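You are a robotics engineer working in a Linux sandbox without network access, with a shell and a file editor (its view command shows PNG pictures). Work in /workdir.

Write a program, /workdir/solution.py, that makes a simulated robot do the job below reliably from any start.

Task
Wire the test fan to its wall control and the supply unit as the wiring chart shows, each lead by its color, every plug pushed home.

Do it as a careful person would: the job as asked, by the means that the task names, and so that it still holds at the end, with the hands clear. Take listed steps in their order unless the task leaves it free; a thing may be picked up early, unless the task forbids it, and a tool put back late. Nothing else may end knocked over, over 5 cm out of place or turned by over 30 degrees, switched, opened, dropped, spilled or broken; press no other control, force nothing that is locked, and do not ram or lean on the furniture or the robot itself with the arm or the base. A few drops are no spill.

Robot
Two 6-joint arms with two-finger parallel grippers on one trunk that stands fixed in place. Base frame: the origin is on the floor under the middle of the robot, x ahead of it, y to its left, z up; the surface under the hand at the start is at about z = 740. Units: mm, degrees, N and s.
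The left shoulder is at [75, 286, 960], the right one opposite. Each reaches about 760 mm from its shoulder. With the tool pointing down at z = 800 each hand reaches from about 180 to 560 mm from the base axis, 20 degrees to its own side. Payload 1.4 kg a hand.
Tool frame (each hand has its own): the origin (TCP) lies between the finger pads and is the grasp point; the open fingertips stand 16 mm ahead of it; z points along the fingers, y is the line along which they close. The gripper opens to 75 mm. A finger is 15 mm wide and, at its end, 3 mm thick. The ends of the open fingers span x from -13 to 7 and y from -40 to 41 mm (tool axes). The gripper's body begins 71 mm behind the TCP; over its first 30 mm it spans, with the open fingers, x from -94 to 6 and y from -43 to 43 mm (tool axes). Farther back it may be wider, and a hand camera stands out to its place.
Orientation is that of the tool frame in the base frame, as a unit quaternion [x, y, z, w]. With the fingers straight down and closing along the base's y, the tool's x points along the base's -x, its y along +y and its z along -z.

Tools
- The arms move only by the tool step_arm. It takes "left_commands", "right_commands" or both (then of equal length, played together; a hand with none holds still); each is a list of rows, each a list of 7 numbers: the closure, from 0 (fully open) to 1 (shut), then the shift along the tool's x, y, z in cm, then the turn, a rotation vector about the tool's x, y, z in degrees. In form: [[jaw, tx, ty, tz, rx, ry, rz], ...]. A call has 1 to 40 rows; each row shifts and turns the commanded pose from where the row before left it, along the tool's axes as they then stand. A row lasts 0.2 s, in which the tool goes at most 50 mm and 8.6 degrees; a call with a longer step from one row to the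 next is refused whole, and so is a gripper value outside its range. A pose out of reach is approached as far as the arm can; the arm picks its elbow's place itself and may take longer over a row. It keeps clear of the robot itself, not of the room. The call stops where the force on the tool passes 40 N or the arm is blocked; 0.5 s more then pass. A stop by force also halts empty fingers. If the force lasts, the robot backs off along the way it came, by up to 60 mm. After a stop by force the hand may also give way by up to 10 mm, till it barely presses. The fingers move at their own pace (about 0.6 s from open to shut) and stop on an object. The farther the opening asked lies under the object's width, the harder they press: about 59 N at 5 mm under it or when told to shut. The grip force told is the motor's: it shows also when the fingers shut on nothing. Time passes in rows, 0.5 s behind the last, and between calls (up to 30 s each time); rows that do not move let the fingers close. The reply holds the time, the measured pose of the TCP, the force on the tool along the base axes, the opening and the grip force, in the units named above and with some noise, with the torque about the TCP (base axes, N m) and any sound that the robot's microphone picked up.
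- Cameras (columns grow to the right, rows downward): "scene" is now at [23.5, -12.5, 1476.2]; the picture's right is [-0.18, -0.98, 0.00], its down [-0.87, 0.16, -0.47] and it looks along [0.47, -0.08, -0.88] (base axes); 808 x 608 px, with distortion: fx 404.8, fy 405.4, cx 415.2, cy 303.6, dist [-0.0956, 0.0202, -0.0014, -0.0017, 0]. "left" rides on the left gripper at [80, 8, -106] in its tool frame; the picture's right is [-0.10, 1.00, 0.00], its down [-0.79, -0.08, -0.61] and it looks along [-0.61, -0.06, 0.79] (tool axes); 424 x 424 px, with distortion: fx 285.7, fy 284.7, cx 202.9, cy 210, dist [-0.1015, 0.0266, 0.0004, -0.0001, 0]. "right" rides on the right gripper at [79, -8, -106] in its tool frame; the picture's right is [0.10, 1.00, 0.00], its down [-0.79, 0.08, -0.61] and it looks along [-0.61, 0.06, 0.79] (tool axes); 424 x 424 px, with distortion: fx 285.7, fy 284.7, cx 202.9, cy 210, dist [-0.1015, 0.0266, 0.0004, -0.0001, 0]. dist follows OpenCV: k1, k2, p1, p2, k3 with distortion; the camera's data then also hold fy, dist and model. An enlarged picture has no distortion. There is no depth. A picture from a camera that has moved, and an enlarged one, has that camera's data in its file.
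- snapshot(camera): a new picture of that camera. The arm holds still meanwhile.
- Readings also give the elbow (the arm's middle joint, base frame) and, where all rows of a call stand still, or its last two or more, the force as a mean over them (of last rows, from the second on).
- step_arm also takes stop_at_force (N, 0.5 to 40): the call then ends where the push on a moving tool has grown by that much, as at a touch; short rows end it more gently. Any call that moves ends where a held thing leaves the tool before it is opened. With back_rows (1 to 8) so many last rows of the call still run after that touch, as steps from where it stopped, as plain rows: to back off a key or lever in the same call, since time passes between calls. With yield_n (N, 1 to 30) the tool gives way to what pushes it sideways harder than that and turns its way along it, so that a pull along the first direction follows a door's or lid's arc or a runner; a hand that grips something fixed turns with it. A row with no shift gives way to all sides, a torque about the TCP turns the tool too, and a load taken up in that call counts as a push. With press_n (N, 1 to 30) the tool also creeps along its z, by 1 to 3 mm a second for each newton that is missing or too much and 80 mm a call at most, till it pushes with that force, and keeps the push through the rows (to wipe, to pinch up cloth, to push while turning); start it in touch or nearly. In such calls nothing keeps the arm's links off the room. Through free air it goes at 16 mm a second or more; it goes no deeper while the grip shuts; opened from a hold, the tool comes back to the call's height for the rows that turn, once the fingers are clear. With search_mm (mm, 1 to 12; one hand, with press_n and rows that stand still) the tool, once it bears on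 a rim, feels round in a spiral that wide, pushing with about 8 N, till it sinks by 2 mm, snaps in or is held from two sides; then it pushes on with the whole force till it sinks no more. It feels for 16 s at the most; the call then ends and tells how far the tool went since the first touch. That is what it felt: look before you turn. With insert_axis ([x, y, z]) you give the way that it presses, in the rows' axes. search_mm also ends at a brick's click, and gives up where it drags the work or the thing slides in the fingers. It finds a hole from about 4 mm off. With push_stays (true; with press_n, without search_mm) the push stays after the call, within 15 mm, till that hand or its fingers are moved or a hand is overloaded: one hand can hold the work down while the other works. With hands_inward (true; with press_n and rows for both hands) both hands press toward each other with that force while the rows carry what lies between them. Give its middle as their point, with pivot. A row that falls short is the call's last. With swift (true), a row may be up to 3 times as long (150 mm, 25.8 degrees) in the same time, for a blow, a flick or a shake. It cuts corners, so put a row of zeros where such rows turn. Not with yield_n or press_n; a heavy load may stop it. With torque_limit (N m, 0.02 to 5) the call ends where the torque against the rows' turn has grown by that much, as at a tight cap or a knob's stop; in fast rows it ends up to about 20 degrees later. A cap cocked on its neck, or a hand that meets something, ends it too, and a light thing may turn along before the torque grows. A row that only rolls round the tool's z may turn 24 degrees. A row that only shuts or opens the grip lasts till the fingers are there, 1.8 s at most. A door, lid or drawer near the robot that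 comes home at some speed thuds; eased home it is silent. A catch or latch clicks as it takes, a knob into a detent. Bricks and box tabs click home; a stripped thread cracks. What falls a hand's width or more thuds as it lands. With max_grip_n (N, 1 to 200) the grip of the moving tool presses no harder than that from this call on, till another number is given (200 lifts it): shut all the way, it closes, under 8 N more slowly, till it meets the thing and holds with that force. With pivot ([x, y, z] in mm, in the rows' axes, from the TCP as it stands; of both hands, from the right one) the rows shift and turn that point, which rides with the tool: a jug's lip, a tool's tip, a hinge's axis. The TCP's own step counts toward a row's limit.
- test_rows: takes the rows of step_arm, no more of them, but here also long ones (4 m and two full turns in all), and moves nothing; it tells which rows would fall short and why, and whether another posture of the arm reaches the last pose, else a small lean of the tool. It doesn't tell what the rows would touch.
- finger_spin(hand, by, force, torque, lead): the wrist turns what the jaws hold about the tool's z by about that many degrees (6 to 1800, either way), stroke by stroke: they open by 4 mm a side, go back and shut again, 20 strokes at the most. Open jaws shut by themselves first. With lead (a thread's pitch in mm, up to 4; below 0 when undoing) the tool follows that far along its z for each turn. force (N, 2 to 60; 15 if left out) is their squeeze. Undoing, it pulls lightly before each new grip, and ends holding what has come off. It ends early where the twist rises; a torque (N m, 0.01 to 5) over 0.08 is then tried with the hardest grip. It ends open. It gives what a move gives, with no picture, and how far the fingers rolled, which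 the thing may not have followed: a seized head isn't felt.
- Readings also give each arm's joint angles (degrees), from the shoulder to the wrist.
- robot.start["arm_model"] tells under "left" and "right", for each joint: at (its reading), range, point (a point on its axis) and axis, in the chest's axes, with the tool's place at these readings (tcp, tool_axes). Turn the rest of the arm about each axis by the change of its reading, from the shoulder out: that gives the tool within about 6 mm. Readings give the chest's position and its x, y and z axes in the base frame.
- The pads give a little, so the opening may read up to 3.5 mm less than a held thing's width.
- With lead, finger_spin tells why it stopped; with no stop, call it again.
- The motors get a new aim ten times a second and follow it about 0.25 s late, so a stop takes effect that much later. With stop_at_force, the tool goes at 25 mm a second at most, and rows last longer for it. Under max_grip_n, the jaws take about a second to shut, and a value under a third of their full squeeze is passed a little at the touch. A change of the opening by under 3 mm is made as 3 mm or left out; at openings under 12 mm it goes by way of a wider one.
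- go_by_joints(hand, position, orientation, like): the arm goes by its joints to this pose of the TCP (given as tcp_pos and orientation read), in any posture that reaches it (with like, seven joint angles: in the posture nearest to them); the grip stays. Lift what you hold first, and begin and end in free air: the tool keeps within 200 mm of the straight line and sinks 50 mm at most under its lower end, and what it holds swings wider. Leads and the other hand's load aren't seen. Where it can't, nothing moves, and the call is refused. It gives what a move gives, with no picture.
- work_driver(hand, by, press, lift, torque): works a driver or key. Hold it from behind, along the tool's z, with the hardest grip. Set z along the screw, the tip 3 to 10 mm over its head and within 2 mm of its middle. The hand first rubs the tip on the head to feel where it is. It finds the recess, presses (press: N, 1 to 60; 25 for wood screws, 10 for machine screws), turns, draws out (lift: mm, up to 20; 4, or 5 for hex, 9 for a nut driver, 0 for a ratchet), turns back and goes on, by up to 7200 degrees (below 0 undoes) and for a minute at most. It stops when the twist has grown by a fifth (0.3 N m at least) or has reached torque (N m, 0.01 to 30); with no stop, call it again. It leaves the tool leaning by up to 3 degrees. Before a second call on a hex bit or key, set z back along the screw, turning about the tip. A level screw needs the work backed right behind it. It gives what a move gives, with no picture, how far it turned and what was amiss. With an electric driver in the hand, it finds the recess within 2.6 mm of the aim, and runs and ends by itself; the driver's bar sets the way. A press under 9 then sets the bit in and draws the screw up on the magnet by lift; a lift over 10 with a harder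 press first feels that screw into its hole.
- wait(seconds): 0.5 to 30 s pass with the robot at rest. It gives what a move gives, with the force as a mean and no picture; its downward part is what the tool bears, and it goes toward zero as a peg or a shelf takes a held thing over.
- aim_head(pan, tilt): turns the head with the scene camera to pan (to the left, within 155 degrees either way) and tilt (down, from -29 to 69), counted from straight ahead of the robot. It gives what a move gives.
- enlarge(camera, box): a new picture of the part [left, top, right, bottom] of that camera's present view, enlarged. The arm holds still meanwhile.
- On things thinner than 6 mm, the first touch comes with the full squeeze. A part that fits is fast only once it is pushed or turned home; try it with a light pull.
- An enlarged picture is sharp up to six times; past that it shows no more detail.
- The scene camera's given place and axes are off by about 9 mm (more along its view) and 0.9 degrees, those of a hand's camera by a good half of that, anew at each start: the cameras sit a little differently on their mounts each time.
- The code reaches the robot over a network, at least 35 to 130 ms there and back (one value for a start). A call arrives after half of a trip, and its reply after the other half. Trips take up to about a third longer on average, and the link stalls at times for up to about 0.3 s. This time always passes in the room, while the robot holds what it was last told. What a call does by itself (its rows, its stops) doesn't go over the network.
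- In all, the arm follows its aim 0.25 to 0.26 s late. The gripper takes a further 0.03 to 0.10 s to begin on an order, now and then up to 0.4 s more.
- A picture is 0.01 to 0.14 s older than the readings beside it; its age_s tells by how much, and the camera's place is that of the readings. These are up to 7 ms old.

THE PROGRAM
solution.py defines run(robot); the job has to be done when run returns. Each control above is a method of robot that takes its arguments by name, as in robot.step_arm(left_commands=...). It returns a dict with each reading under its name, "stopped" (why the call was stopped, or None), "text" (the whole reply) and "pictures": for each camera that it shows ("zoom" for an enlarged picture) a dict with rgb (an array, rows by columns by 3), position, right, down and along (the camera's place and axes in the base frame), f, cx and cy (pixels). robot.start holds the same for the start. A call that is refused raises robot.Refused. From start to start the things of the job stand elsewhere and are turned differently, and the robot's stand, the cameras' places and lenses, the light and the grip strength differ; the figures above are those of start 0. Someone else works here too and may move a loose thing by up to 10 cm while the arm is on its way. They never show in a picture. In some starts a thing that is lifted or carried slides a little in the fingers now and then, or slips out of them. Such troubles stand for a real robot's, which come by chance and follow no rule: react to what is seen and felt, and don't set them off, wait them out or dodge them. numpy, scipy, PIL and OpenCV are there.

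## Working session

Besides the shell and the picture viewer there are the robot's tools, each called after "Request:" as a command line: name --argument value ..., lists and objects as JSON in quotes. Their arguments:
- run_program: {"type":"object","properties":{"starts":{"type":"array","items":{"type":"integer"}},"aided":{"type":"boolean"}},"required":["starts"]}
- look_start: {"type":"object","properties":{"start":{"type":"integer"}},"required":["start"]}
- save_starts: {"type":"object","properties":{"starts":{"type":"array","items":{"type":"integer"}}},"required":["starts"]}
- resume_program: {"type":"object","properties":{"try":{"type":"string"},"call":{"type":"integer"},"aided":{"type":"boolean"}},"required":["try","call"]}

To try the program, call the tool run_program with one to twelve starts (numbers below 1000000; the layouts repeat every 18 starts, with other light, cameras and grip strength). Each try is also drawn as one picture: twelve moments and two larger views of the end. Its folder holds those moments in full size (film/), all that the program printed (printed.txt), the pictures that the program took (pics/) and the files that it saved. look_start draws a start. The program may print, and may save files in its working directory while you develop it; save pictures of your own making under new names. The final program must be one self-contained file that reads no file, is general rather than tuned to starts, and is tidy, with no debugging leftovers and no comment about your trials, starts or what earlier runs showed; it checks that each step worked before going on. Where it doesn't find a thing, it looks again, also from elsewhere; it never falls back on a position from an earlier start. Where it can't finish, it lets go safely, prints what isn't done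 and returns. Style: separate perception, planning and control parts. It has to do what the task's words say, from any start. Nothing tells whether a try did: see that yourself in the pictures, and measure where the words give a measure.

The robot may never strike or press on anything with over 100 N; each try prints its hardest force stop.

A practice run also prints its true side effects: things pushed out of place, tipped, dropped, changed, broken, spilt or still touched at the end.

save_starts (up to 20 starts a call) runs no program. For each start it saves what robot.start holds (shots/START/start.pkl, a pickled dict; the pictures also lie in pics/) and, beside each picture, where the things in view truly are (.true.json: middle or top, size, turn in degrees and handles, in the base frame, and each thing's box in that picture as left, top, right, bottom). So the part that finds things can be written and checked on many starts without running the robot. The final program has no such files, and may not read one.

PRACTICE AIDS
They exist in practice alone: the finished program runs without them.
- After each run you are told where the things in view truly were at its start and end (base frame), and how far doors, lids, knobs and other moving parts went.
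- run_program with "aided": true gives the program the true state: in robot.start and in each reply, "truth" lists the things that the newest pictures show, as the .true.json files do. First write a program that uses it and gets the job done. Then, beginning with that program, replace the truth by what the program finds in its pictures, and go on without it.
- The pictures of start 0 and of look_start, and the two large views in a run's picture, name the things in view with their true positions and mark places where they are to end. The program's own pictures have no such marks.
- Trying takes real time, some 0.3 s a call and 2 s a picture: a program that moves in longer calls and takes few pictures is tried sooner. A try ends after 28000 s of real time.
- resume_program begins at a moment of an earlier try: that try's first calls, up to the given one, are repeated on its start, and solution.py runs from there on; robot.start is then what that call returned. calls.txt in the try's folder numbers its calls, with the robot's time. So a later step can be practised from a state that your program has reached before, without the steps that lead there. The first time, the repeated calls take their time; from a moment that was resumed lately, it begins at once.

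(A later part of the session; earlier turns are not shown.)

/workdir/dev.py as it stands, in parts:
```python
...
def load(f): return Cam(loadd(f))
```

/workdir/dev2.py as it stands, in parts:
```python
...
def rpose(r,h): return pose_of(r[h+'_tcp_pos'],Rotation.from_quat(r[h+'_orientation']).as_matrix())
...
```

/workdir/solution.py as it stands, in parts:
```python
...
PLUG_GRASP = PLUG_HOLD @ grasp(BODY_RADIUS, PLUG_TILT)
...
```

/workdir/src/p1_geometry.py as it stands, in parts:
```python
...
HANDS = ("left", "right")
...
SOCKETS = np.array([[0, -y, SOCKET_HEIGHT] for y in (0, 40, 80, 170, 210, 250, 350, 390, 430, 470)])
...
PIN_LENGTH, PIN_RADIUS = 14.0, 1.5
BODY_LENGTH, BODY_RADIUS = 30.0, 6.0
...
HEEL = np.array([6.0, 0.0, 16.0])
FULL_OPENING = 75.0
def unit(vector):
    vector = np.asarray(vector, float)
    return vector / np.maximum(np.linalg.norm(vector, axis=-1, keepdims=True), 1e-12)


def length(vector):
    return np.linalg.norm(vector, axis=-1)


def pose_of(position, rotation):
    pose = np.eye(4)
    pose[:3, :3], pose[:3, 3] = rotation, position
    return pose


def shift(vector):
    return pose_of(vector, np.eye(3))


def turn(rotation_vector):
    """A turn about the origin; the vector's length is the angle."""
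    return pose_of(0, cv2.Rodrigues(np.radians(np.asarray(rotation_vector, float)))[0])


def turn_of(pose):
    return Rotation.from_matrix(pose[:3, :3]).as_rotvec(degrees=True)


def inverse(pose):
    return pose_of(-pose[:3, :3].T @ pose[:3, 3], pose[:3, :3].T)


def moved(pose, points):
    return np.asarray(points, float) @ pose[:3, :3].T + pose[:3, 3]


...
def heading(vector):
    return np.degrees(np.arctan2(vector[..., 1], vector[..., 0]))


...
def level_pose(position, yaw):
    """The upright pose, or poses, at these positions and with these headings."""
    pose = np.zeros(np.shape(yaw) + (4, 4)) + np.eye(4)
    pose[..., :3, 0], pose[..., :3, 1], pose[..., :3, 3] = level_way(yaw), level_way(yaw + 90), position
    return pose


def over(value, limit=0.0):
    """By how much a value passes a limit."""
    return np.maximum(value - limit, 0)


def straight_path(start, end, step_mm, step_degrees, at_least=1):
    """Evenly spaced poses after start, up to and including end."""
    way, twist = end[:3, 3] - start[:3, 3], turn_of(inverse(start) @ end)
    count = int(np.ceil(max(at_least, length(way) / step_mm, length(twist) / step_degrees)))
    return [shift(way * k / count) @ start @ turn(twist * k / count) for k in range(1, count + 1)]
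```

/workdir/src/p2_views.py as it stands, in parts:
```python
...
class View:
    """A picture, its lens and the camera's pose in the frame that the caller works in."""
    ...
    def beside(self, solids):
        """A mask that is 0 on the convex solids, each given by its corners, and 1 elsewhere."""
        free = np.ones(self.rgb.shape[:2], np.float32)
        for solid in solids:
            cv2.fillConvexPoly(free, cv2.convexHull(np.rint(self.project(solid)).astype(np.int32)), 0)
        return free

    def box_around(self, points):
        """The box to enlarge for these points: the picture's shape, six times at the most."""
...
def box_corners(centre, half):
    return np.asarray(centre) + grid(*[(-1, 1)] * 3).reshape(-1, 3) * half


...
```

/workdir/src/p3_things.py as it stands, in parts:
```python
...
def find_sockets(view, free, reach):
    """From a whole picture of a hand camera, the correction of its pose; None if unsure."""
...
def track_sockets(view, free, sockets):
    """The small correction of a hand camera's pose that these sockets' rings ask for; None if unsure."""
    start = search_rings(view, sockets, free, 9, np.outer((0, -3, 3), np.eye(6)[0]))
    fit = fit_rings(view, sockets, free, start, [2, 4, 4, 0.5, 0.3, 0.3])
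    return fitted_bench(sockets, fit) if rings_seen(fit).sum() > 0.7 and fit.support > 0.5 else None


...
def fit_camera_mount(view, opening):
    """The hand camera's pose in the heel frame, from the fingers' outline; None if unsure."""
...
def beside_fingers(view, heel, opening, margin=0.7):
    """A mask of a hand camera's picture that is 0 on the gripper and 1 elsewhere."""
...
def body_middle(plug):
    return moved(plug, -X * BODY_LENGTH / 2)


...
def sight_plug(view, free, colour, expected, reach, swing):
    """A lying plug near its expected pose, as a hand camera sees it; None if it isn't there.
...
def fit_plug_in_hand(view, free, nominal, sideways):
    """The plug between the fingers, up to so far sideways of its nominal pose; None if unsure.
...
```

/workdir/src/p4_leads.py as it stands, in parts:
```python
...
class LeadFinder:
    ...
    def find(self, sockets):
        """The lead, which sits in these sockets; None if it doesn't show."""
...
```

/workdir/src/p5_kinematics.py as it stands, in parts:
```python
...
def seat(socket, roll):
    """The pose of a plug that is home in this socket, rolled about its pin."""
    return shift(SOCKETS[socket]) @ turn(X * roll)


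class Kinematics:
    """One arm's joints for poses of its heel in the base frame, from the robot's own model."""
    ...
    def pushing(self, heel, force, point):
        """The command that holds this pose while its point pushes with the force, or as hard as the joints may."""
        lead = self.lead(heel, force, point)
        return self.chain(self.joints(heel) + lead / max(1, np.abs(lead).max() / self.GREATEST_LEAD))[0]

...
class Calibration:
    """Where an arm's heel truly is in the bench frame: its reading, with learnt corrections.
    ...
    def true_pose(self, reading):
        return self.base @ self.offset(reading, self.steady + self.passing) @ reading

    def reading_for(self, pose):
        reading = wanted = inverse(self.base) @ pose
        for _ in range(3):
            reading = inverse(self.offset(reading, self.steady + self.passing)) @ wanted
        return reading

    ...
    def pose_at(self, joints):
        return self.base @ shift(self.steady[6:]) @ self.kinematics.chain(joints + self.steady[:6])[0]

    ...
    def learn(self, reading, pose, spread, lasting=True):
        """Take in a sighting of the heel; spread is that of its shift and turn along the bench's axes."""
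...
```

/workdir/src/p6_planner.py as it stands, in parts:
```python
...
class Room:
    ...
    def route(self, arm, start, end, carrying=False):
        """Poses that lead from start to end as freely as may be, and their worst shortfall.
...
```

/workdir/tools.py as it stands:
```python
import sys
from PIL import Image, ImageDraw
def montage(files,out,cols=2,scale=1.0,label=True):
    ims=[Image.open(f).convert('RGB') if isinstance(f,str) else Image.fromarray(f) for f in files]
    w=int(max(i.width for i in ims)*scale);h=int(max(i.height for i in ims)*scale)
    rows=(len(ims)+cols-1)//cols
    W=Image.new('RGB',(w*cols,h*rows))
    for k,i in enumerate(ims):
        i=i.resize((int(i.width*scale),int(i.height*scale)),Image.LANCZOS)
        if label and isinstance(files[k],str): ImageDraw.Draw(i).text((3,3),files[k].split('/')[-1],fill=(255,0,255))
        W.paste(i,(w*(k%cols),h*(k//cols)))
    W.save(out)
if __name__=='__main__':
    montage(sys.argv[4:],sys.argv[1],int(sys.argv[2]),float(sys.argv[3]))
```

View /workdir/start0/pics/000_scene.png

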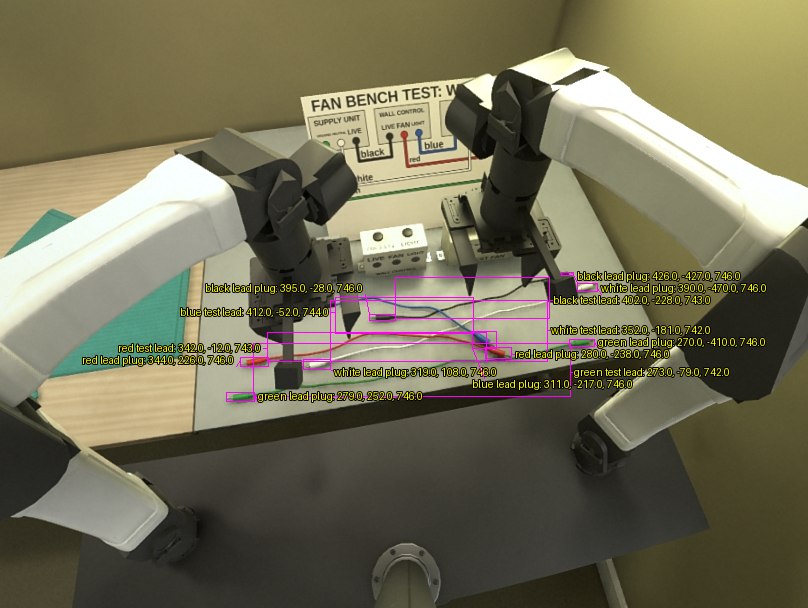

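```bash
cd /workdir && cat exp/e7.py exp/t_plan.py exp/t_leads.py; ls runs | tail -20; ls runs/013_start18 runs/013_start18/pics; cat runs/012_start0/printed.txt | head -60
```

```text
def grip(tilt,back=21.5):
    return shift([-back,0,-6])@turn(-Y*tilt)@FINGERS_DOWN
def find_bench(link):
    v=View(link.picture('scene')); g=guess_benches(v)[0]
    v.pose=inverse(g)@v.given_pose
    z=View(link.picture('scene',v.box_around(box_corners(SOCKETS.mean(0),(30,300,60))))); z.pose=v.pose
    S=list(range(10)); free=np.ones(z.rgb.shape[:2],np.float32); piv=SOCKETS.mean(0); sight=unit(piv-z.pose[:3,3])
    ch=[np.r_[moved(nudge(np.r_[sight*d,0,0,a],LABEL_CENTRE),piv)-piv,0,0,a] for a in np.arange(-5,5.1,0.5) for d in(-10,0,10)]
    fit=fit_rings(z,S,free,search_rings(z,S,free,18,ch),[20,20,10,.7,.7,5])
    print('bench',rings_seen(fit))
    base=fitted_bench(S,fit)@inverse(g); v.pose=base@v.given_pose
    return base,v
def true_plug(L,colour,near,base):
    T=[t for t in L.truth if t['name']==colour+' lead plug']
    t=min(T,key=lambda t:length(moved(base,t['centre'])-near))
    e=[t for t in L.truth if t['name']==colour+' test lead'][0]['corners']
    e=min(e,key=lambda e:length(np.subtract(e,t['centre'])))
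    return t,e
TILT=40
TAKEN=[]
def one(L,link,arm,sv,base,colour,plug,k,off):
    h=arm.hand; G=PLUG_GRASP; lookpose=shift(SOCKETS[k]+(-45,0,45))@G
    arm.closure=1-26/75
    def truth():
        T=[t for t in L.truth if t['name']==colour+' lead plug']
        t=min(T,key=lambda t:length(t['centre']-arm.reading[:3,3])) if T else None
        return t and (np.int32(t['centre']).tolist(),t['tilt'])
    class I(Insertion):
        def watch(s):
            Insertion.watch(s); print(' ',len(L.log),'d %.1f'%s.tip[0],s.spot[1:].round(1),'lag %.0f'%arm.lag[0],truth())
    try:
        if not arm.calibration.steady.any():
            arm.move(shift((-20,0,60))@lookpose,shift((-20,0,25))@lookpose); take_bearings(arm,35)
        arm.move(shift(Z*150)@plug@G)
        take_plug(arm,colour,plug); print('took',len(L.log),arm.pose[2,3])
        arm.move(shift(Z*70)@arm.pose,shift((-40,0,20))@lookpose,lookpose,speed=20); take_bearings(arm,14)
        i=I(arm,k,TAKEN); print('held',(G@i.plug)[:3,3],turn_of(G@i.plug))
        i.approach(); print('held',(G@i.plug)[:3,3],turn_of(G@i.plug))
        f=i.feel_for_hole(); print('felt',f)
        if f: f=i.press_home()
        print('RESULT',colour,k,f); i.ease_off()
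        if f: TAKEN.append(k)
    except Trouble as e: print('RESULT',colour,k,len(L.log),e)
    arm.open_to(26); arm.move(shift((-30,0,50))@arm.pose,speed=15); arm.look(); print(truth())
    arm.move(shift((-20,0,60))@arm.pose,PARK[h])
PARK={}
WIRING='green white black black red blue blue white red green'.split()
def run(robot):
    L=Logged(robot); link=Link(L); arms={h:Arm(link,h) for h in HANDS}
    try:
        for h,s in(('right',-1),('left',1)):
            a=arms[h]; a.mount=fit_camera_mount(a.lens,a.opening); PARK[h]=a.kinematics.chain(np.array([0,-45,105,80,90,0.]))[0]; a.move(PARK[h])
        base,sv=find_bench(link); print(inverse(base)[:3,3])
        for h in HANDS: arms[h].calibration.base=base; PARK[h]=base@PARK[h]
        for colour in('black','blue','red','white','green'):
            link.picture('scene'); opts=[]
            for yy in(-30,-470): link.picture('scene',sv.box_around(box_corners((-120,yy,0),(160,250,1))))
            link.picture('scene')
            for side in(1,-1):
                t,e=true_plug(L,colour,[0,side*2000,0],base); c=moved(base,t['centre']); c[2]=6
                plug=level_pose(c,heading(np.subtract(t['centre'],e)))@shift(X*12)
                if max(c[0],moved(plug,-X*150)[0])>-60 or c[1]<-630 or c[0]<-260: continue
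                for h in HANDS:
                    for k in range(10):
                        K=arms[h].kinematics
                        if WIRING[k]==colour: opts.append((min(K.leeway(K.joints(inverse(base)@p@grip(TILT))) for p in(plug,shift(Z*150)@plug,shift(SOCKETS[k]+(30,0,0)))),h,k,plug))
            opts=[o for o in opts if abs(o[0]-11.76)>.1]
            if not opts: continue
            m,h,k,plug=max(opts,key=lambda o:o[0]); print('=====',colour,m,h,k,plug[:3,3])
            if m>5: one(L,link,arms[h],sv,base,colour,plug,k,(0,0))
    except Exception: _tb.print_exc()
    L.save(); print(' \n'*3000)
exec(open('/workdir/dev2.py').read())
E=pickle.load(open('/workdir/exp/ends013.pkl','rb'))
for n in map(int,sys.argv[1:]) if sys.argv[1:] else E:
    b,Ls=E[n]; st=pickle.load(open(f'/workdir/shots/{n}/start.pkl','rb')); ib=inverse(b); b=inverse(level_pose((*ib[:2,3],740),heading(ib[:3,0])))
    arms={h:Calibration(Kinematics(st,h)) for h in HANDS}
    for a in arms.values(): a.base=b
    leads=[Lead(*l) for l in Ls]; P=Planner(Room(b,[]),arms,WIRING,leads,{},Counter()); t=time.time()
    print('==',n,[(l.colour,int(P.awkwardness(l,Chain(l).nodes[None],0)[0]),[int(P.plug_crowding(l.colour,p)) for p in l.plugs if p is not None]) for l in leads])
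    for l in leads:
        if P.awkwardness(l,Chain(l).nodes[None],0)[0]>55:
            r=P.relays(l,.4); print('   ',l.colour,[[int(np.ceil(P.taking_shortfall(h,Chain.plug(Chain(l).nodes,e)))) for h in HANDS] for e in(0,1)],r and (describe(r[0]),P.whole_route(r[0]) is not None))
        else:
            o=sorted(P.plug_ins(l),key=lambda o:o[0]); seen={}
            for c,cr,a in o: seen.setdefault(a.socket,a)
            bad=[describe(a) for a in seen.values() if P.whole_route(a) is None]
            if bad: print('    NO ROUTE',bad)
    print('    %.1fs'%(time.time()-t),{h[0]:[P.rolls(h,k)[0][1] if P.rolls(h,k) else None for k in range(10)] for h in HANDS})
exec(open('/workdir/dev2.py').read())
ims=[]; out={}
for d in sorted(glob.glob('/workdir/runs/013_*')):
    S=pickle.load(open(d+'/survey.pkl','rb')); t=time.time(); v=top_view([View(p,S['pose']) for p in S['pics']])
    un=v.beside([moved(S['base'],box_corners(*ROBOT_PLATE))]+[moved(S['base']@S['heels'][h],box_corners((80,0,-126),(25,30,25))) for h in HANDS])
    leads=find_leads(v,un,{}); n=int(d[-2:])-18; out[n]=(S['base'],[(l.colour,l.cord,l.plugs) for l in leads])
    print(n,'%.1fs'%(time.time()-t),[(int(arc_lengths(l.cord)[-1]),sum(p is not None for p in l.plugs)) for l in leads])
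    im=draw_leads(v,leads); im[un<.5]//=2; ims.append(im)
pickle.dump(out,open('/workdir/exp/ends013.pkl','wb'))
montage([ims[i] for i in(4,)],'/workdir/pics/m.png',1,.6)
009_start5
010_start14
011_start5
012_start10
012_start14
012_start5
012_start7
012_start8
013_start18
013_start19
013_start20
013_start21
013_start22
013_start24
013_start27
013_start29
013_start30
013_start31
013_start33
013_start34
runs/013_start18:
calls.txt
film
film.png
log.pkl
pics
printed.txt
solution.py
start.pkl
survey.pkl

runs/013_start18/pics:
000_left.json
000_left.png
000_right.json
000_right.png
000_scene.json
000_scene.png
003_scene.json
003_scene.png
004_zoom.json
004_zoom.png
005_zoom.json
005_zoom.png
006_zoom.json
006_zoom.png
007_zoom.json
007_zoom.png
008_zoom.json
008_zoom.png
009_scene.json
009_scene.pngcat: runs/012_start0/printed.txt: No such file or directory
```

```bash
cd /workdir && cat > /tmp/a.py <<'E'
import pickle,glob
L=pickle.load(open('runs/012_start5/log.pkl','rb'))
seen=set()
for n,k,r,_ in L:
    if n not in seen: seen.add(n); print(n,[x for x in r])
for d in sorted(glob.glob('runs/01[0-2]_*')):
    try: L=pickle.load(open(d+'/log.pkl','rb'))
    except Exception as e: continue
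    for n,k,r,_ in L:
        if r and (r.get('stopped') or r.get('heard')): 
            t=(str(r.get('stopped'))[:150],r.get('heard'))
            if t not in seen: seen.add(t); print(d,n,t)
        if r and 'out of reach' in r['text'] and 'oor' not in seen: seen.add('oor'); i=r['text'].find('out of reach'); print(r['text'][max(0,i-200):i+300])
s=pickle.load(open('shots/0/start.pkl','rb')); print([k for k in s]); print(s['arm_model']['left']['range'])
E
python3 /tmp/a.py; grep -v '^ *$' runs/012_start5/printed.txt | head -70
```

```text
step_arm ['stopped', 'text', 'clock', 'left_tcp_pos', 'left_orientation', 'left_contact_force', 'left_moment', 'left_width', 'left_grip_force', 'left_joint angles', 'left_elbow', 'right_tcp_pos', 'right_orientation', 'right_contact_force', 'right_moment', 'right_width', 'right_grip_force', 'right_joint angles', 'right_elbow', "right joints allow a turn about the tool's z of", 'chest position', 'chest axes', 'head pan, tilt', 'truth', 'pictures']
snapshot ['stopped', 'text', 'taken', 'truth', 'pictures']
enlarge ['stopped', 'text', '3.00 times; it has an f, cx and cy of its own', 'truth', 'pictures']
runs/012_start10 step_arm ('None', 'snap')
runs/012_start14 step_arm ('stopped in row 2 (left hand): the arm was blocked; the commanded pose is now the measured one', None)
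runs/012_start7 step_arm ('stopped in row 2 (right hand): the arm was blocked; the commanded pose is now the measured one', None)
['stopped', 'text', 'clock', 'left_tcp_pos', 'left_orientation', 'left_contact_force', 'left_moment', 'left_width', 'left_grip_force', 'left_joint angles', 'left_elbow', 'right_tcp_pos', 'right_orientation', 'right_contact_force', 'right_moment', 'right_width', 'right_grip_force', 'right_joint angles', 'right_elbow', 'chest position', 'chest axes', 'head pan, tilt', 'pictures', 'arm_model']
[[-148.0, 173.0], [-88.0, 118.0], [0.0, 0.0], [2.0, 175.0], [-88.0, 88.0], [2.0, 178.0], [-118.0, 118.0]]
bench [1. 1. 1. 1. 1. 1. 1. 1. 1. 1.]
[533.46 238.38 737.95]
===== black 18.688233767401243 right 3 [-143.82 -137.98    6.  ]
numpy/_core/fromnumeric.py:3860: RuntimeWarning: Mean of empty slice.
  return _methods._mean(a, axis=axis, dtype=dtype,
numpy/_core/_methods.py:144: RuntimeWarning: invalid value encountered in divide
  ret = ret.dtype.type(ret / rcount)
solution.py:421: RuntimeWarning: invalid value encountered in cast
  ground = cv2.medianBlur(grey.astype(np.uint8), min(int(22 * pixels_per_mm), 120) * 2 + 1)
numpy/_core/_methods.py:136: RuntimeWarning: invalid value encountered in divide
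  ret = um.true_divide(
RESULT black 3 15 the black plug isn't where it was seen
([398, 87, 746], 89)
===== red 49.20904054139434 left 4 [-148.47 -413.56    6.  ]
RESULT red 4 32 the red plug isn't where it was seen
([393, -166, 746], 90)
===== white 4.6839822782607 right 1 [-172.77 -529.1     6.  ]
===== green 18.011668740499204 left 0 [-132.04  110.2     6.  ]
took 63 3.2613571714994123
held [-0.72  0.21 -0.26] [-0.    0.11 -0.02]
  69 d -15.5 [0.6 0.8] lag 2 ([504, 236, 789], 92)
  71 d -12.8 [ 0.3 -0.2] lag 3 ([507, 235, 787], 92)
  73 d -9.9 [-0.2 -0.3] lag 3 ([510, 235, 786], 92)
  75 d -6.4 [ 0.6 -0. ] lag 2 ([513, 235, 786], 92)
  77 d -4.6 [ 0.3 -0.2] lag 2 ([515, 235, 785], 92)
  79 d -1.8 [-0.1  0.4] lag 1 ([518, 234, 785], 92)
  81 d 0.7 [-0.5  0.5] lag 1 ([520, 234, 784], 92)
  83 d 1.5 [0.2 0.2] lag 2 ([521, 235, 784], 92)
  85 d 2.3 [0.2 0.4] lag 3 ([522, 235, 784], 92)
  87 d 3.2 [0.2 0.5] lag 4 ([523, 235, 784], 92)
held [-0.46  0.2  -0.25] [ 0.   -0.02  0.33]
  89 d 3.9 [0.2 0.6] lag 32 ([524, 235, 784], 92)
  91 d 3.7 [0.2 0.6] lag 33 ([524, 235, 784], 92)
  93 d 3.4 [0.3 0.6] lag 33 ([524, 235, 784], 92)
  95 d 3.4 [0.4 0.7] lag 33 ([524, 235, 784], 92)
  97 d 3.7 [0.3 0.7] lag 33 ([524, 235, 784], 92)
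  99 d 3.6 [0.2 0.6] lag 33 ([524, 235, 784], 92)
felt True
  101 d 7.2 [0.3 3.5] lag 71 ([527, 235, 785], 89)
  103 d 8.9 [0.4 4.5] lag 100 ([528, 235, 786], 88)
  105 d 9.0 [0.4 4.5] lag 116 ([529, 235, 786], 87)
  107 d 8.9 [0.4 4.6] lag 128 ([529, 235, 786], 87)
RESULT green 0 108 the left arm didn't get there: stopped in row 2 (left hand): the arm was blocked; the commanded pose is now the measured one
([529, 235, 785], 89)
```

```bash
cd /workdir && cat > /tmp/a.py <<'E'
import pickle,glob,re
seen=set()
for d in sorted(glob.glob('runs/0*')):
    try: L=pickle.load(open(d+'/log.pkl','rb'))
    except Exception as e: continue
    for i,(n,k,r,_) in enumerate(L):
        if r and ('reach' in r['text'] or 'short' in r['text'] or r.get('stopped')):
            for line in r['text'].split('\n'):
                if 'reach' in line or 'short' in line or 'stopped' in line:
                    key=re.sub(r'[\d\.]+','',line)
                    if key not in seen: seen.add(key); print(d,i,n,line[:420])
E
python3 /tmp/a.py
```

```text
Traceback (most recent call last):
  File "/tmp/a.py", line 6, in <module>
    for i,(n,k,r,_) in enumerate(L):
          ^^^^^^^^^
ValueError: too many values to unpack (expected 4)
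```

```bash
cd /workdir && sed -i 's/(n,k,r,_)/(n,k,r,*_)/' /tmp/a.py && sed -i "s/if r and (/if r and 'text' in r and (/" /tmp/a.py && python3 /tmp/a.py
```

```text
runs/004_start1 0 step_arm stopped in row 16 (right hand): the arm was blocked; the commanded pose is now the measured one
runs/004_start13 0 step_arm stopped in row 16 (right hand): the arm was blocked (forearm on something outside); the commanded pose is now the measured one
runs/004_start16 0 step_arm stopped in row 16 (right hand): the force on the tool passed its limit at 40 N (the readings are from after the stop); the commanded pose is now the measured one
runs/004_start3 0 step_arm stopped in row 16 (right hand): the arm was blocked (hand on something outside); the commanded pose is now the measured one
runs/006_start14 99 step_arm stopped in row 10 (left hand): the force on the tool passed its limit at 40 N (the readings are from after the stop); the commanded pose is now the measured one
runs/008_start0 186 step_arm right hand out of reach, approached as far as the arm can: row 1 (row 1: the arm would meet the other arm; short by 19.0 mm and 0.0 degrees)
runs/008_start0 220 step_arm right hand out of reach, approached as far as the arm can: row 6 (row 6: the arm would meet the robot's body; short by 7.0 mm and 1.0 degrees)
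runs/008_start0 234 step_arm left hand out of reach, approached as far as the arm can: row 16 (row 16: the arm can't take that pose from this posture; short by 5.0 mm and 3.0 degrees)
runs/008_start0 257 step_arm left hand out of reach, approached as far as the arm can: row 15 (row 15: joint 4 at its end (1 is at the shoulder); short by 19.0 mm and 4.0 degrees)
runs/008_start5 151 step_arm stopped in row 3 (left hand): the arm was blocked; the commanded pose is now the measured one
```

```bash
cd /workdir && cat > /tmp/a.py <<'E'
exec(open('/workdir/dev2.py').read())
L=pickle.load(open('runs/008_start0/log.pkl','rb')); st=pickle.load(open('shots/0/start.pkl','rb'))
cmd={h:rpose(st,h) for h in HANDS}; show=0
for i,(n,k,r,*_) in enumerate(L):
    if n!='step_arm' or r is None: continue
    for h in HANDS:
        if h+'_commands' in k:
            for row in k[h+'_commands']: cmd[h]=cmd[h]@shift(np.array(row[1:4])*10)@turn(row[4:])
            if 'out of reach' in r['text']: show=4
            if show: show-=1; print(i,h,len(k[h+'_commands']),'oor' if 'out of reach' in r['text'] else '',(cmd[h]-rpose(r,h))[:3,3],length(turn_of(inverse(cmd[h])@rpose(r,h))).round(1))
            if r['stopped']: cmd[h]=rpose(r,h)
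print([l[:200] for l in L[257][2]['text'].split('\n')][:4])
E
python3 /tmp/a.py
```

```text
186 right 25 oor [ 151.72 -575.      9.43] 89.7
189 right 2 oor [ 171.62 -577.56  -38.86] 89.1
192 right 5  [ 163.32 -599.26  -34.87] 89.9
193 right 2  [ 163.12 -599.46  -34.87] 89.9
194 right 2  [ 163.12 -599.46  -34.87] 89.9
218 right 3 oor [ 184.59 -589.41  -26.49] 89.1
220 right 32 oor [103.5  31.4  -4.2] 15.1
222 right 2  [98.8 31.1 -4.7] 15.0
223 right 10 oor [-29.36  -0.73  49.47] 0.0
225 right 21  [-33.4   -2.62  49.89] 1.0
230 left 18  [-0.7   0.84 -4.2 ] 0.6
232 left 2  [ 2.29 -1.26  0.81] 0.3
234 left 23 oor [-16.95 -24.44 -85.48] 24.2
236 left 2  [ -7.64  -4.63 -86.27] 23.5
237 left 2  [ -2.18  -5.15 -88.33] 23.9
238 left 2  [ -1.02  -6.71 -87.03] 23.5
257 left 19 oor [124.45 171.45 -42.49] 12.4
['clock: 223.2', 'left_tcp_pos: [123.7, 136.7, 1058.8]', 'left_orientation: [0.059, 0.994, -0.078, 0.052]', 'left_contact_force: [1.7, 0.6, 0.0]']
```

```bash
cd /workdir && cat > src/p7_control.py <<'E'
# ======================================================================================
# Control
# ======================================================================================

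class Trouble(Exception):
    """A step didn't work out."""


class Link:
    """The robot, with its latest readings and a count of the snaps that it has heard."""

    def __init__(self, robot):
        self.robot, self.reading, self.snaps = robot, robot.start, 0

    def call(self, control, **arguments):
        try:
            reply = getattr(self.robot, control)(**arguments)
        except self.robot.Refused as refusal:
            raise Trouble(f"the robot refused {control}: {refusal}") from refusal
        if "left_tcp_pos" in reply:
            self.reading = reply
        self.snaps += "snap" in str(reply.get("heard"))
        return reply

    def picture(self, camera, box=None):
        if box is None:
            return self.call("snapshot", camera=camera)["pictures"][camera]
        return self.call("enlarge", camera=camera, box=box)["pictures"]["zoom"]


class Arm:
    """One arm with its gripper and camera. Poses are the heel's true ones, in the bench frame."""
    MOST_ROWS = 40

    def __init__(self, link, hand):
        self.link, self.hand = link, hand
        self.kinematics = Kinematics(link.robot.start, hand)
        self.calibration = Calibration(self.kinematics)
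        self.command, self.command_known, self.closure = self.reading, True, 0.0
        self.lens = View(link.robot.start["pictures"][hand])
        self.mount, self.mount_known = inverse(self.reading) @ self.lens.given_pose, False
        self.measure_mount(self.lens)

    @property
    def reading(self):
        position, orientation = (self.link.reading[f"{self.hand}_{name}"] for name in ("tcp_pos", "orientation"))
        return pose_of(position, Rotation.from_quat(orientation).as_matrix()) @ shift(HEEL)

    @property
    def pose(self):
        return self.calibration.true_pose(self.reading)

    @property
    def lag(self):
        """How far the command lies beyond the reading, along the bench's axes."""
        return self.calibration.base[:3, :3] @ (self.command - self.reading)[:3, 3]

    @property
    def opening(self):
        return self.link.reading[f"{self.hand}_width"]

    def measure_mount(self, view):
        """Find where the camera sits on the hand, from a picture that shows the fingers well."""
        view.pose = self.mount
        mount = fit_camera_mount(view, self.opening)
        if mount is not None:
            self.mount, self.mount_known = mount, True

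    def look(self, around=None):
        """A new view of the hand camera, enlarged around these points, and its mask of the fingers."""
        self.lens.pose = self.pose @ self.mount
        box = None if around is None else self.lens.box_around(around)
        view = View(self.link.picture(self.hand, box), self.lens.pose)
        return view, beside_fingers(view, self.pose, self.opening)

    def rows(self, commands):
        tcps = [pose @ shift(-HEEL) for pose in [self.command, *commands]]
        steps = [inverse(before) @ after for before, after in zip(tcps, tcps[1:])]
        return {f"{self.hand}_commands": [np.r_[self.closure, step[:3, 3] / 10, turn_of(step)].tolist()
                                          for step in steps]}

    def reaches(self, poses):
        """Whether the robot itself holds these poses to be in reach, one after the other."""
        picks = np.unique(np.linspace(0, len(poses) - 1, self.MOST_ROWS).round().astype(int))
        commands = [self.calibration.reading_for(poses[k]) for k in picks]
        return "fall short" not in self.link.call("test_rows", **self.rows(commands))["text"]

    def send(self, commands):
        """Play commands, one a row; they are poses as the motors would read them."""
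        for first in range(0, len(commands), self.MOST_ROWS):
            part = commands[first:first + self.MOST_ROWS]
            reply = self.link.call("step_arm", **self.rows(part))
            if reply["stopped"] or "out of reach" in reply["text"]:
                self.command, self.command_known = self.reading, False
                raise Trouble(f"the {self.hand} arm didn't get there: {reply['stopped'] or 'out of reach'}")
            self.command = part[-1]

    def move(self, *poses, speed=30.0):
        """Go through the poses in straight lines, at so many millimetres a row."""
        commands = [self.command]
        for pose in poses:
            commands += straight_path(commands[-1], self.calibration.reading_for(pose), speed, 7.0)
        self.send(commands[1:])

    def move_by(self, way, speed=4.0):
        """Shift the command, so that the lead it has against the joints' friction is kept."""
        goal = shift(way @ self.calibration.base[:3, :3]) @ self.command
        self.send(straight_path(self.command, goal, speed, 7.0))

    def travel(self, room, goal, carrying=False):
        poses, _ = room.route(self.calibration, self.calibration.true_pose(self.command), goal, carrying)
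        self.move(*poses, speed=22 if carrying else 40)

    def park(self, room):
        """Draw the arm back out of the view and out of the other arm's way."""
        self.calibration.passing[:] = 0
        self.travel(room, self.calibration.pose_at(PARKED))
        if not self.command_known:
            tcp = self.command @ shift(-HEEL)
            reply = self.link.call("go_by_joints", hand=self.hand, position=tcp[:3, 3].tolist(),
                                   orientation=Rotation.from_matrix(tcp[:3, :3]).as_quat().tolist(),
                                   like=np.insert(PARKED, 2, 0).tolist())
            self.command_known = not reply["stopped"]

    def settle(self, pose, tolerance):
        """Go to a pose nearby and make up for what the joints' friction holds back."""
        self.move(pose, speed=10)
        for _ in range(3):
            miss = pose[:3, 3] - self.pose[:3, 3]
            if length(miss) > tolerance:
                self.move_by(0.8 * miss)

    def push(self, pose, force, point):
        """Hold a pose while this point of the heel frame pushes with a force."""
        goal = self.kinematics.pushing(self.calibration.reading_for(pose), force @ self.calibration.base[:3, :3], point)
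        self.send(straight_path(self.command, goal, 20, 5, at_least=2))

    def ease_off(self):
        """Take a push back, in two stages, as the arm straightens out."""
        for share in (0.7, 1.0):
            path = straight_path(self.command, self.reading, 20, 5, at_least=2)
            self.send(path[:int(np.ceil(share * len(path)))])

    def set_opening(self, opening):
        """The opening to take up in the next move."""
        self.closure = 1 - opening / FULL_OPENING

    def open_to(self, opening):
        self.set_opening(opening)
        self.send([self.command] * 2)


E
cat > src/p8_skills.py <<'E'
PLUG_WIDTHS, THINNEST_HOLD = (8.5, 12.3), 1.0  # what the gripper reads on a plug alone, and at least on a cord
SEEN_WELL, SEEN_ROUGHLY = (0.4, 0.1, 0.1, 0.3, 0.3, 0.3), (0.5, 0.5, 0.5, 0.3, 1.0, 0.3)
FELT_HEIGHT = (1e3, 1e3, 1.0, 1e3, 1e3, 1e3)


def take_bearings(arm, plugs, reach):
    """Learn from the sockets in view, beside these plugs, where the hand truly is."""
    view, free = arm.look()
    correction = find_sockets(view, free * view.beside(map(plug_solid, plugs)), reach)
    if correction is None:
        raise Trouble(f"the {arm.hand} hand's camera doesn't find the sockets")
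    arm.calibration.learn(arm.reading, correction @ arm.pose, SEEN_ROUGHLY)


def touch_down(arm, height):
    """Lower the hand from about this height over the bench till its fingertips rest on it."""
    arm.move_by(-Z * (height + arm.lag[2] + 3))
    for _ in range(9):
        before = arm.pose[2, 3]
        arm.move_by(-Z * 2.5)
        if arm.lag[2] < -6 and before - arm.pose[2, 3] < 1.0:
            return
    raise Trouble("the fingertips don't meet the bench")


def learn_height(arm, height):
    """Take in that the heel is at this height."""
    arm.calibration.learn(arm.reading, shift(Z * (height - arm.pose[2, 3])) @ arm.pose, FELT_HEIGHT)


def plug_in_hand(arm, sideways=0.4):
    """The pose, in the heel frame, of the plug between the fingers."""
    nominal = arm.pose @ inverse(PLUG_GRASP)
    view, _ = arm.look(box_corners(body_middle(nominal), (24, 15, 15)))
    plug = fit_plug_in_hand(view, beside_fingers(view, arm.pose, arm.opening, 0.2), nominal, sideways)
    if plug is None:
        raise Trouble("no plug shows between the fingers")
    return inverse(arm.pose) @ plug


def take_plug(arm, colour, plug):
    """From over a lying plug, take it in the grasp for plugging in."""
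    for height, reach, swing in ((55, 34, 24), (20, 16, 8)):
        arm.move(shift(Z * height) @ plug @ PLUG_GRASP, speed=20)
        seen = sight_plug(*arm.look(box_corners(body_middle(plug), (reach + 25, reach + 25, 15))), colour, plug, reach, swing)
        if seen is None:
            raise Trouble(f"the {colour} plug isn't where it was seen")
        plug = level_pose(body_middle(seen), heading(seen[:3, 0])) @ shift(X * BODY_LENGTH / 2)
    goal = plug @ PLUG_GRASP
    for tries_left in (2, 1, 0):
        arm.settle(shift(Z * 7) @ goal, 1.5)
        touch_down(arm, 7)
        miss = ((arm.pose @ plug_in_hand(arm, sideways=5.2) @ PLUG_GRASP - arm.pose)[:3, 3]) * (1, 1, 0)
        if abs(miss @ plug[:3, 0]) < 2.5 or not tries_left:
            break
        goal = pose_of(arm.pose[:3, 3] + miss, goal[:3, :3])
        arm.move_by(Z * 14, speed=7)
    learn_height(arm, 0)
    arm.open_to(0)
    if not PLUG_WIDTHS[0] < arm.opening < PLUG_WIDTHS[1]:
        raise Trouble(f"the fingers didn't close on the {colour} plug alone")


def take_lead(arm, colour, heel, leads):
    """From over a lead, take it as planned; gives the shift between the plan and what the hand found."""
    found = np.eye(4)
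    for height, reach in ((55, 30), (18, 10)):
        arm.move(shift(Z * height) @ found @ heel, speed=20)
        view, free = arm.look(box_corners((found @ heel)[:3, 3], (2 * reach + 20, 2 * reach + 20, 10)))
        view.pose = inverse(found) @ view.pose
        way = sight_leads(view, free, leads, colour, heel[:3, 3], reach)
        if way is None:
            raise Trouble(f"the {colour} lead isn't where it was seen")
        found = found @ shift(way)
    arm.settle(shift(Z * 12) @ found @ heel, 1.5)
    touch_down(arm, 7)
    found[2, 3] = arm.pose[2, 3] - heel[2, 3]
    arm.open_to(0)
    if arm.opening < THINNEST_HOLD:
        raise Trouble(f"the fingers missed the {colour} lead")
    return found


class Insertion:
    """Putting the plug in an arm's hand into a socket, watched by that hand's camera.

    Places, ways and forces are given in the frame of the plug's seat.
    """
    AIMS = ((0, 0), (0, 2.2), (0, -2.2), (2.2, 0), (-2.2, 0), (0, 4), (0, -4))
    FEELING_FORCE, SURELY_IN = 4.5, 6.0
    PUSHES = (9, 12, 15, 18, 20, 22, 24, 26, 28, 30, 32, 32, 32, 32)

    def __init__(self, arm, socket, roll, other_plugs):
        self.arm, self.socket, self.seat, self.other_plugs = arm, socket, seat(socket, roll), other_plugs
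        self.plug, self.snaps = plug_in_hand(arm), arm.link.snaps

    @property
    def snapped(self):
        return self.arm.link.snaps > self.snaps

    def on_axis(self, x):
        """Where a point of the plug's axis is."""
        return moved(inverse(self.seat) @ self.arm.pose @ self.plug, X * x)

    @property
    def tip(self):
        return self.on_axis(PIN_LENGTH)

    @property
    def sight(self):
        """The way from the camera to the pin's tip, for a millimetre into the socket."""
        way = moved(inverse(self.plug), self.arm.mount[:3, 3]) - X * PIN_LENGTH
        return way / way[0]

    @property
    def spot(self):
        """The place on the unit's face that the pin's tip covers in the camera's view."""
        return self.tip - self.sight * self.tip[0]

    def pose_with_tip(self, tip):
        return self.seat @ shift(tip - X * PIN_LENGTH) @ inverse(self.plug)

    def push(self, tip, force):
        self.arm.push(self.pose_with_tip(tip), self.seat[:3, :3] @ force, moved(self.plug, X * PIN_LENGTH))

    def watch(self):
        """Correct the hand's pose by the rings around the socket."""
        arm, sockets = self.arm, sockets_around(self.socket)
        if arm.opening < PLUG_WIDTHS[0]:
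            raise Trouble("the plug slipped out of the fingers")
        view, free = arm.look(np.concatenate([box_corners(centre, (1, 15, 15)) for centre in SOCKETS[sockets]]))
        free *= view.beside(map(plug_solid, [arm.pose @ self.plug, *self.other_plugs]))
        correction = track_sockets(view, free, sockets)
        if correction is not None:
            arm.calibration.learn(arm.reading, correction @ arm.pose, SEEN_WELL, lasting=False)

    def approach(self):
        """Bring the pin to the socket along the camera's line of sight, where its distance doesn't matter."""
        self.arm.move(self.pose_with_tip(-24 * self.sight), self.pose_with_tip(-14 * self.sight), speed=8)
        self.plug, depths = plug_in_hand(self.arm), [-np.inf] * 2
        for _ in range(24):
            self.watch()
            depths.append(self.tip[0])
            if self.tip[0] > 9 or (self.tip[0] > -8 and self.arm.lag[0] > 5 and depths[-1] - depths[-3] < 1.5):
                self.plug = self.plug @ shift(self.sight * (np.clip(self.tip[0], -1, 4.5) - self.tip[0]))
                return
            advance = 3.5 if self.tip[0] < -8 else 2.2 if length(self.spot) < 1.5 else 0.7
            self.arm.move_by(self.seat[:3, :3] @ (advance * self.sight - 0.7 * self.spot))
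        raise Trouble("the pin doesn't reach the socket")

    def feel_for_hole(self):
        """Steer the pin over the ring under a light push, till it sinks or is held from the sides."""
        touched, aims, sideways = self.tip[0], [np.r_[0, aim] for aim in self.AIMS], 0.6
        for _ in range(24):
            before, way = self.spot, aims[0] - self.spot
            if self.tip[0] > 3 and length(way) < 2:
                return
            self.push(self.tip + way, X * self.FEELING_FORCE + sideways * unit(way))
            self.watch()
            if self.tip[0] > min(self.SURELY_IN, touched + 4.5) or sideways > 3.5:
                return
            if (aims[0] - self.spot) @ unit(way) < 0.5:
                aims, sideways = aims[1:], max(0.6, sideways - 0.6)
            elif (self.spot - before) @ unit(way) < 0.5:
                sideways += 0.6
            if not aims:
                break
        raise Trouble("the pin doesn't find the hole")

    def press_home(self):
        """Push harder and harder, steering the plug's rear into line, till it snaps in."""
        steering = np.zeros(3)
        for force in self.PUSHES:
            self.push(X * (self.tip[0] + 4), X * force + steering)
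            if self.snapped:
                return
            self.watch()
            if force >= 15 and self.tip[0] < 4.5:
                raise Trouble("the pin isn't in the hole")
            astray = self.on_axis(PLUG_GRASP[0, 3]) * (0, 1, 1)
            steering = np.clip(steering - 0.6 * over(length(astray), 0.7) * unit(astray), -5, 5)
        raise Trouble("the plug doesn't snap in")


E
```

```text
(no output)
```

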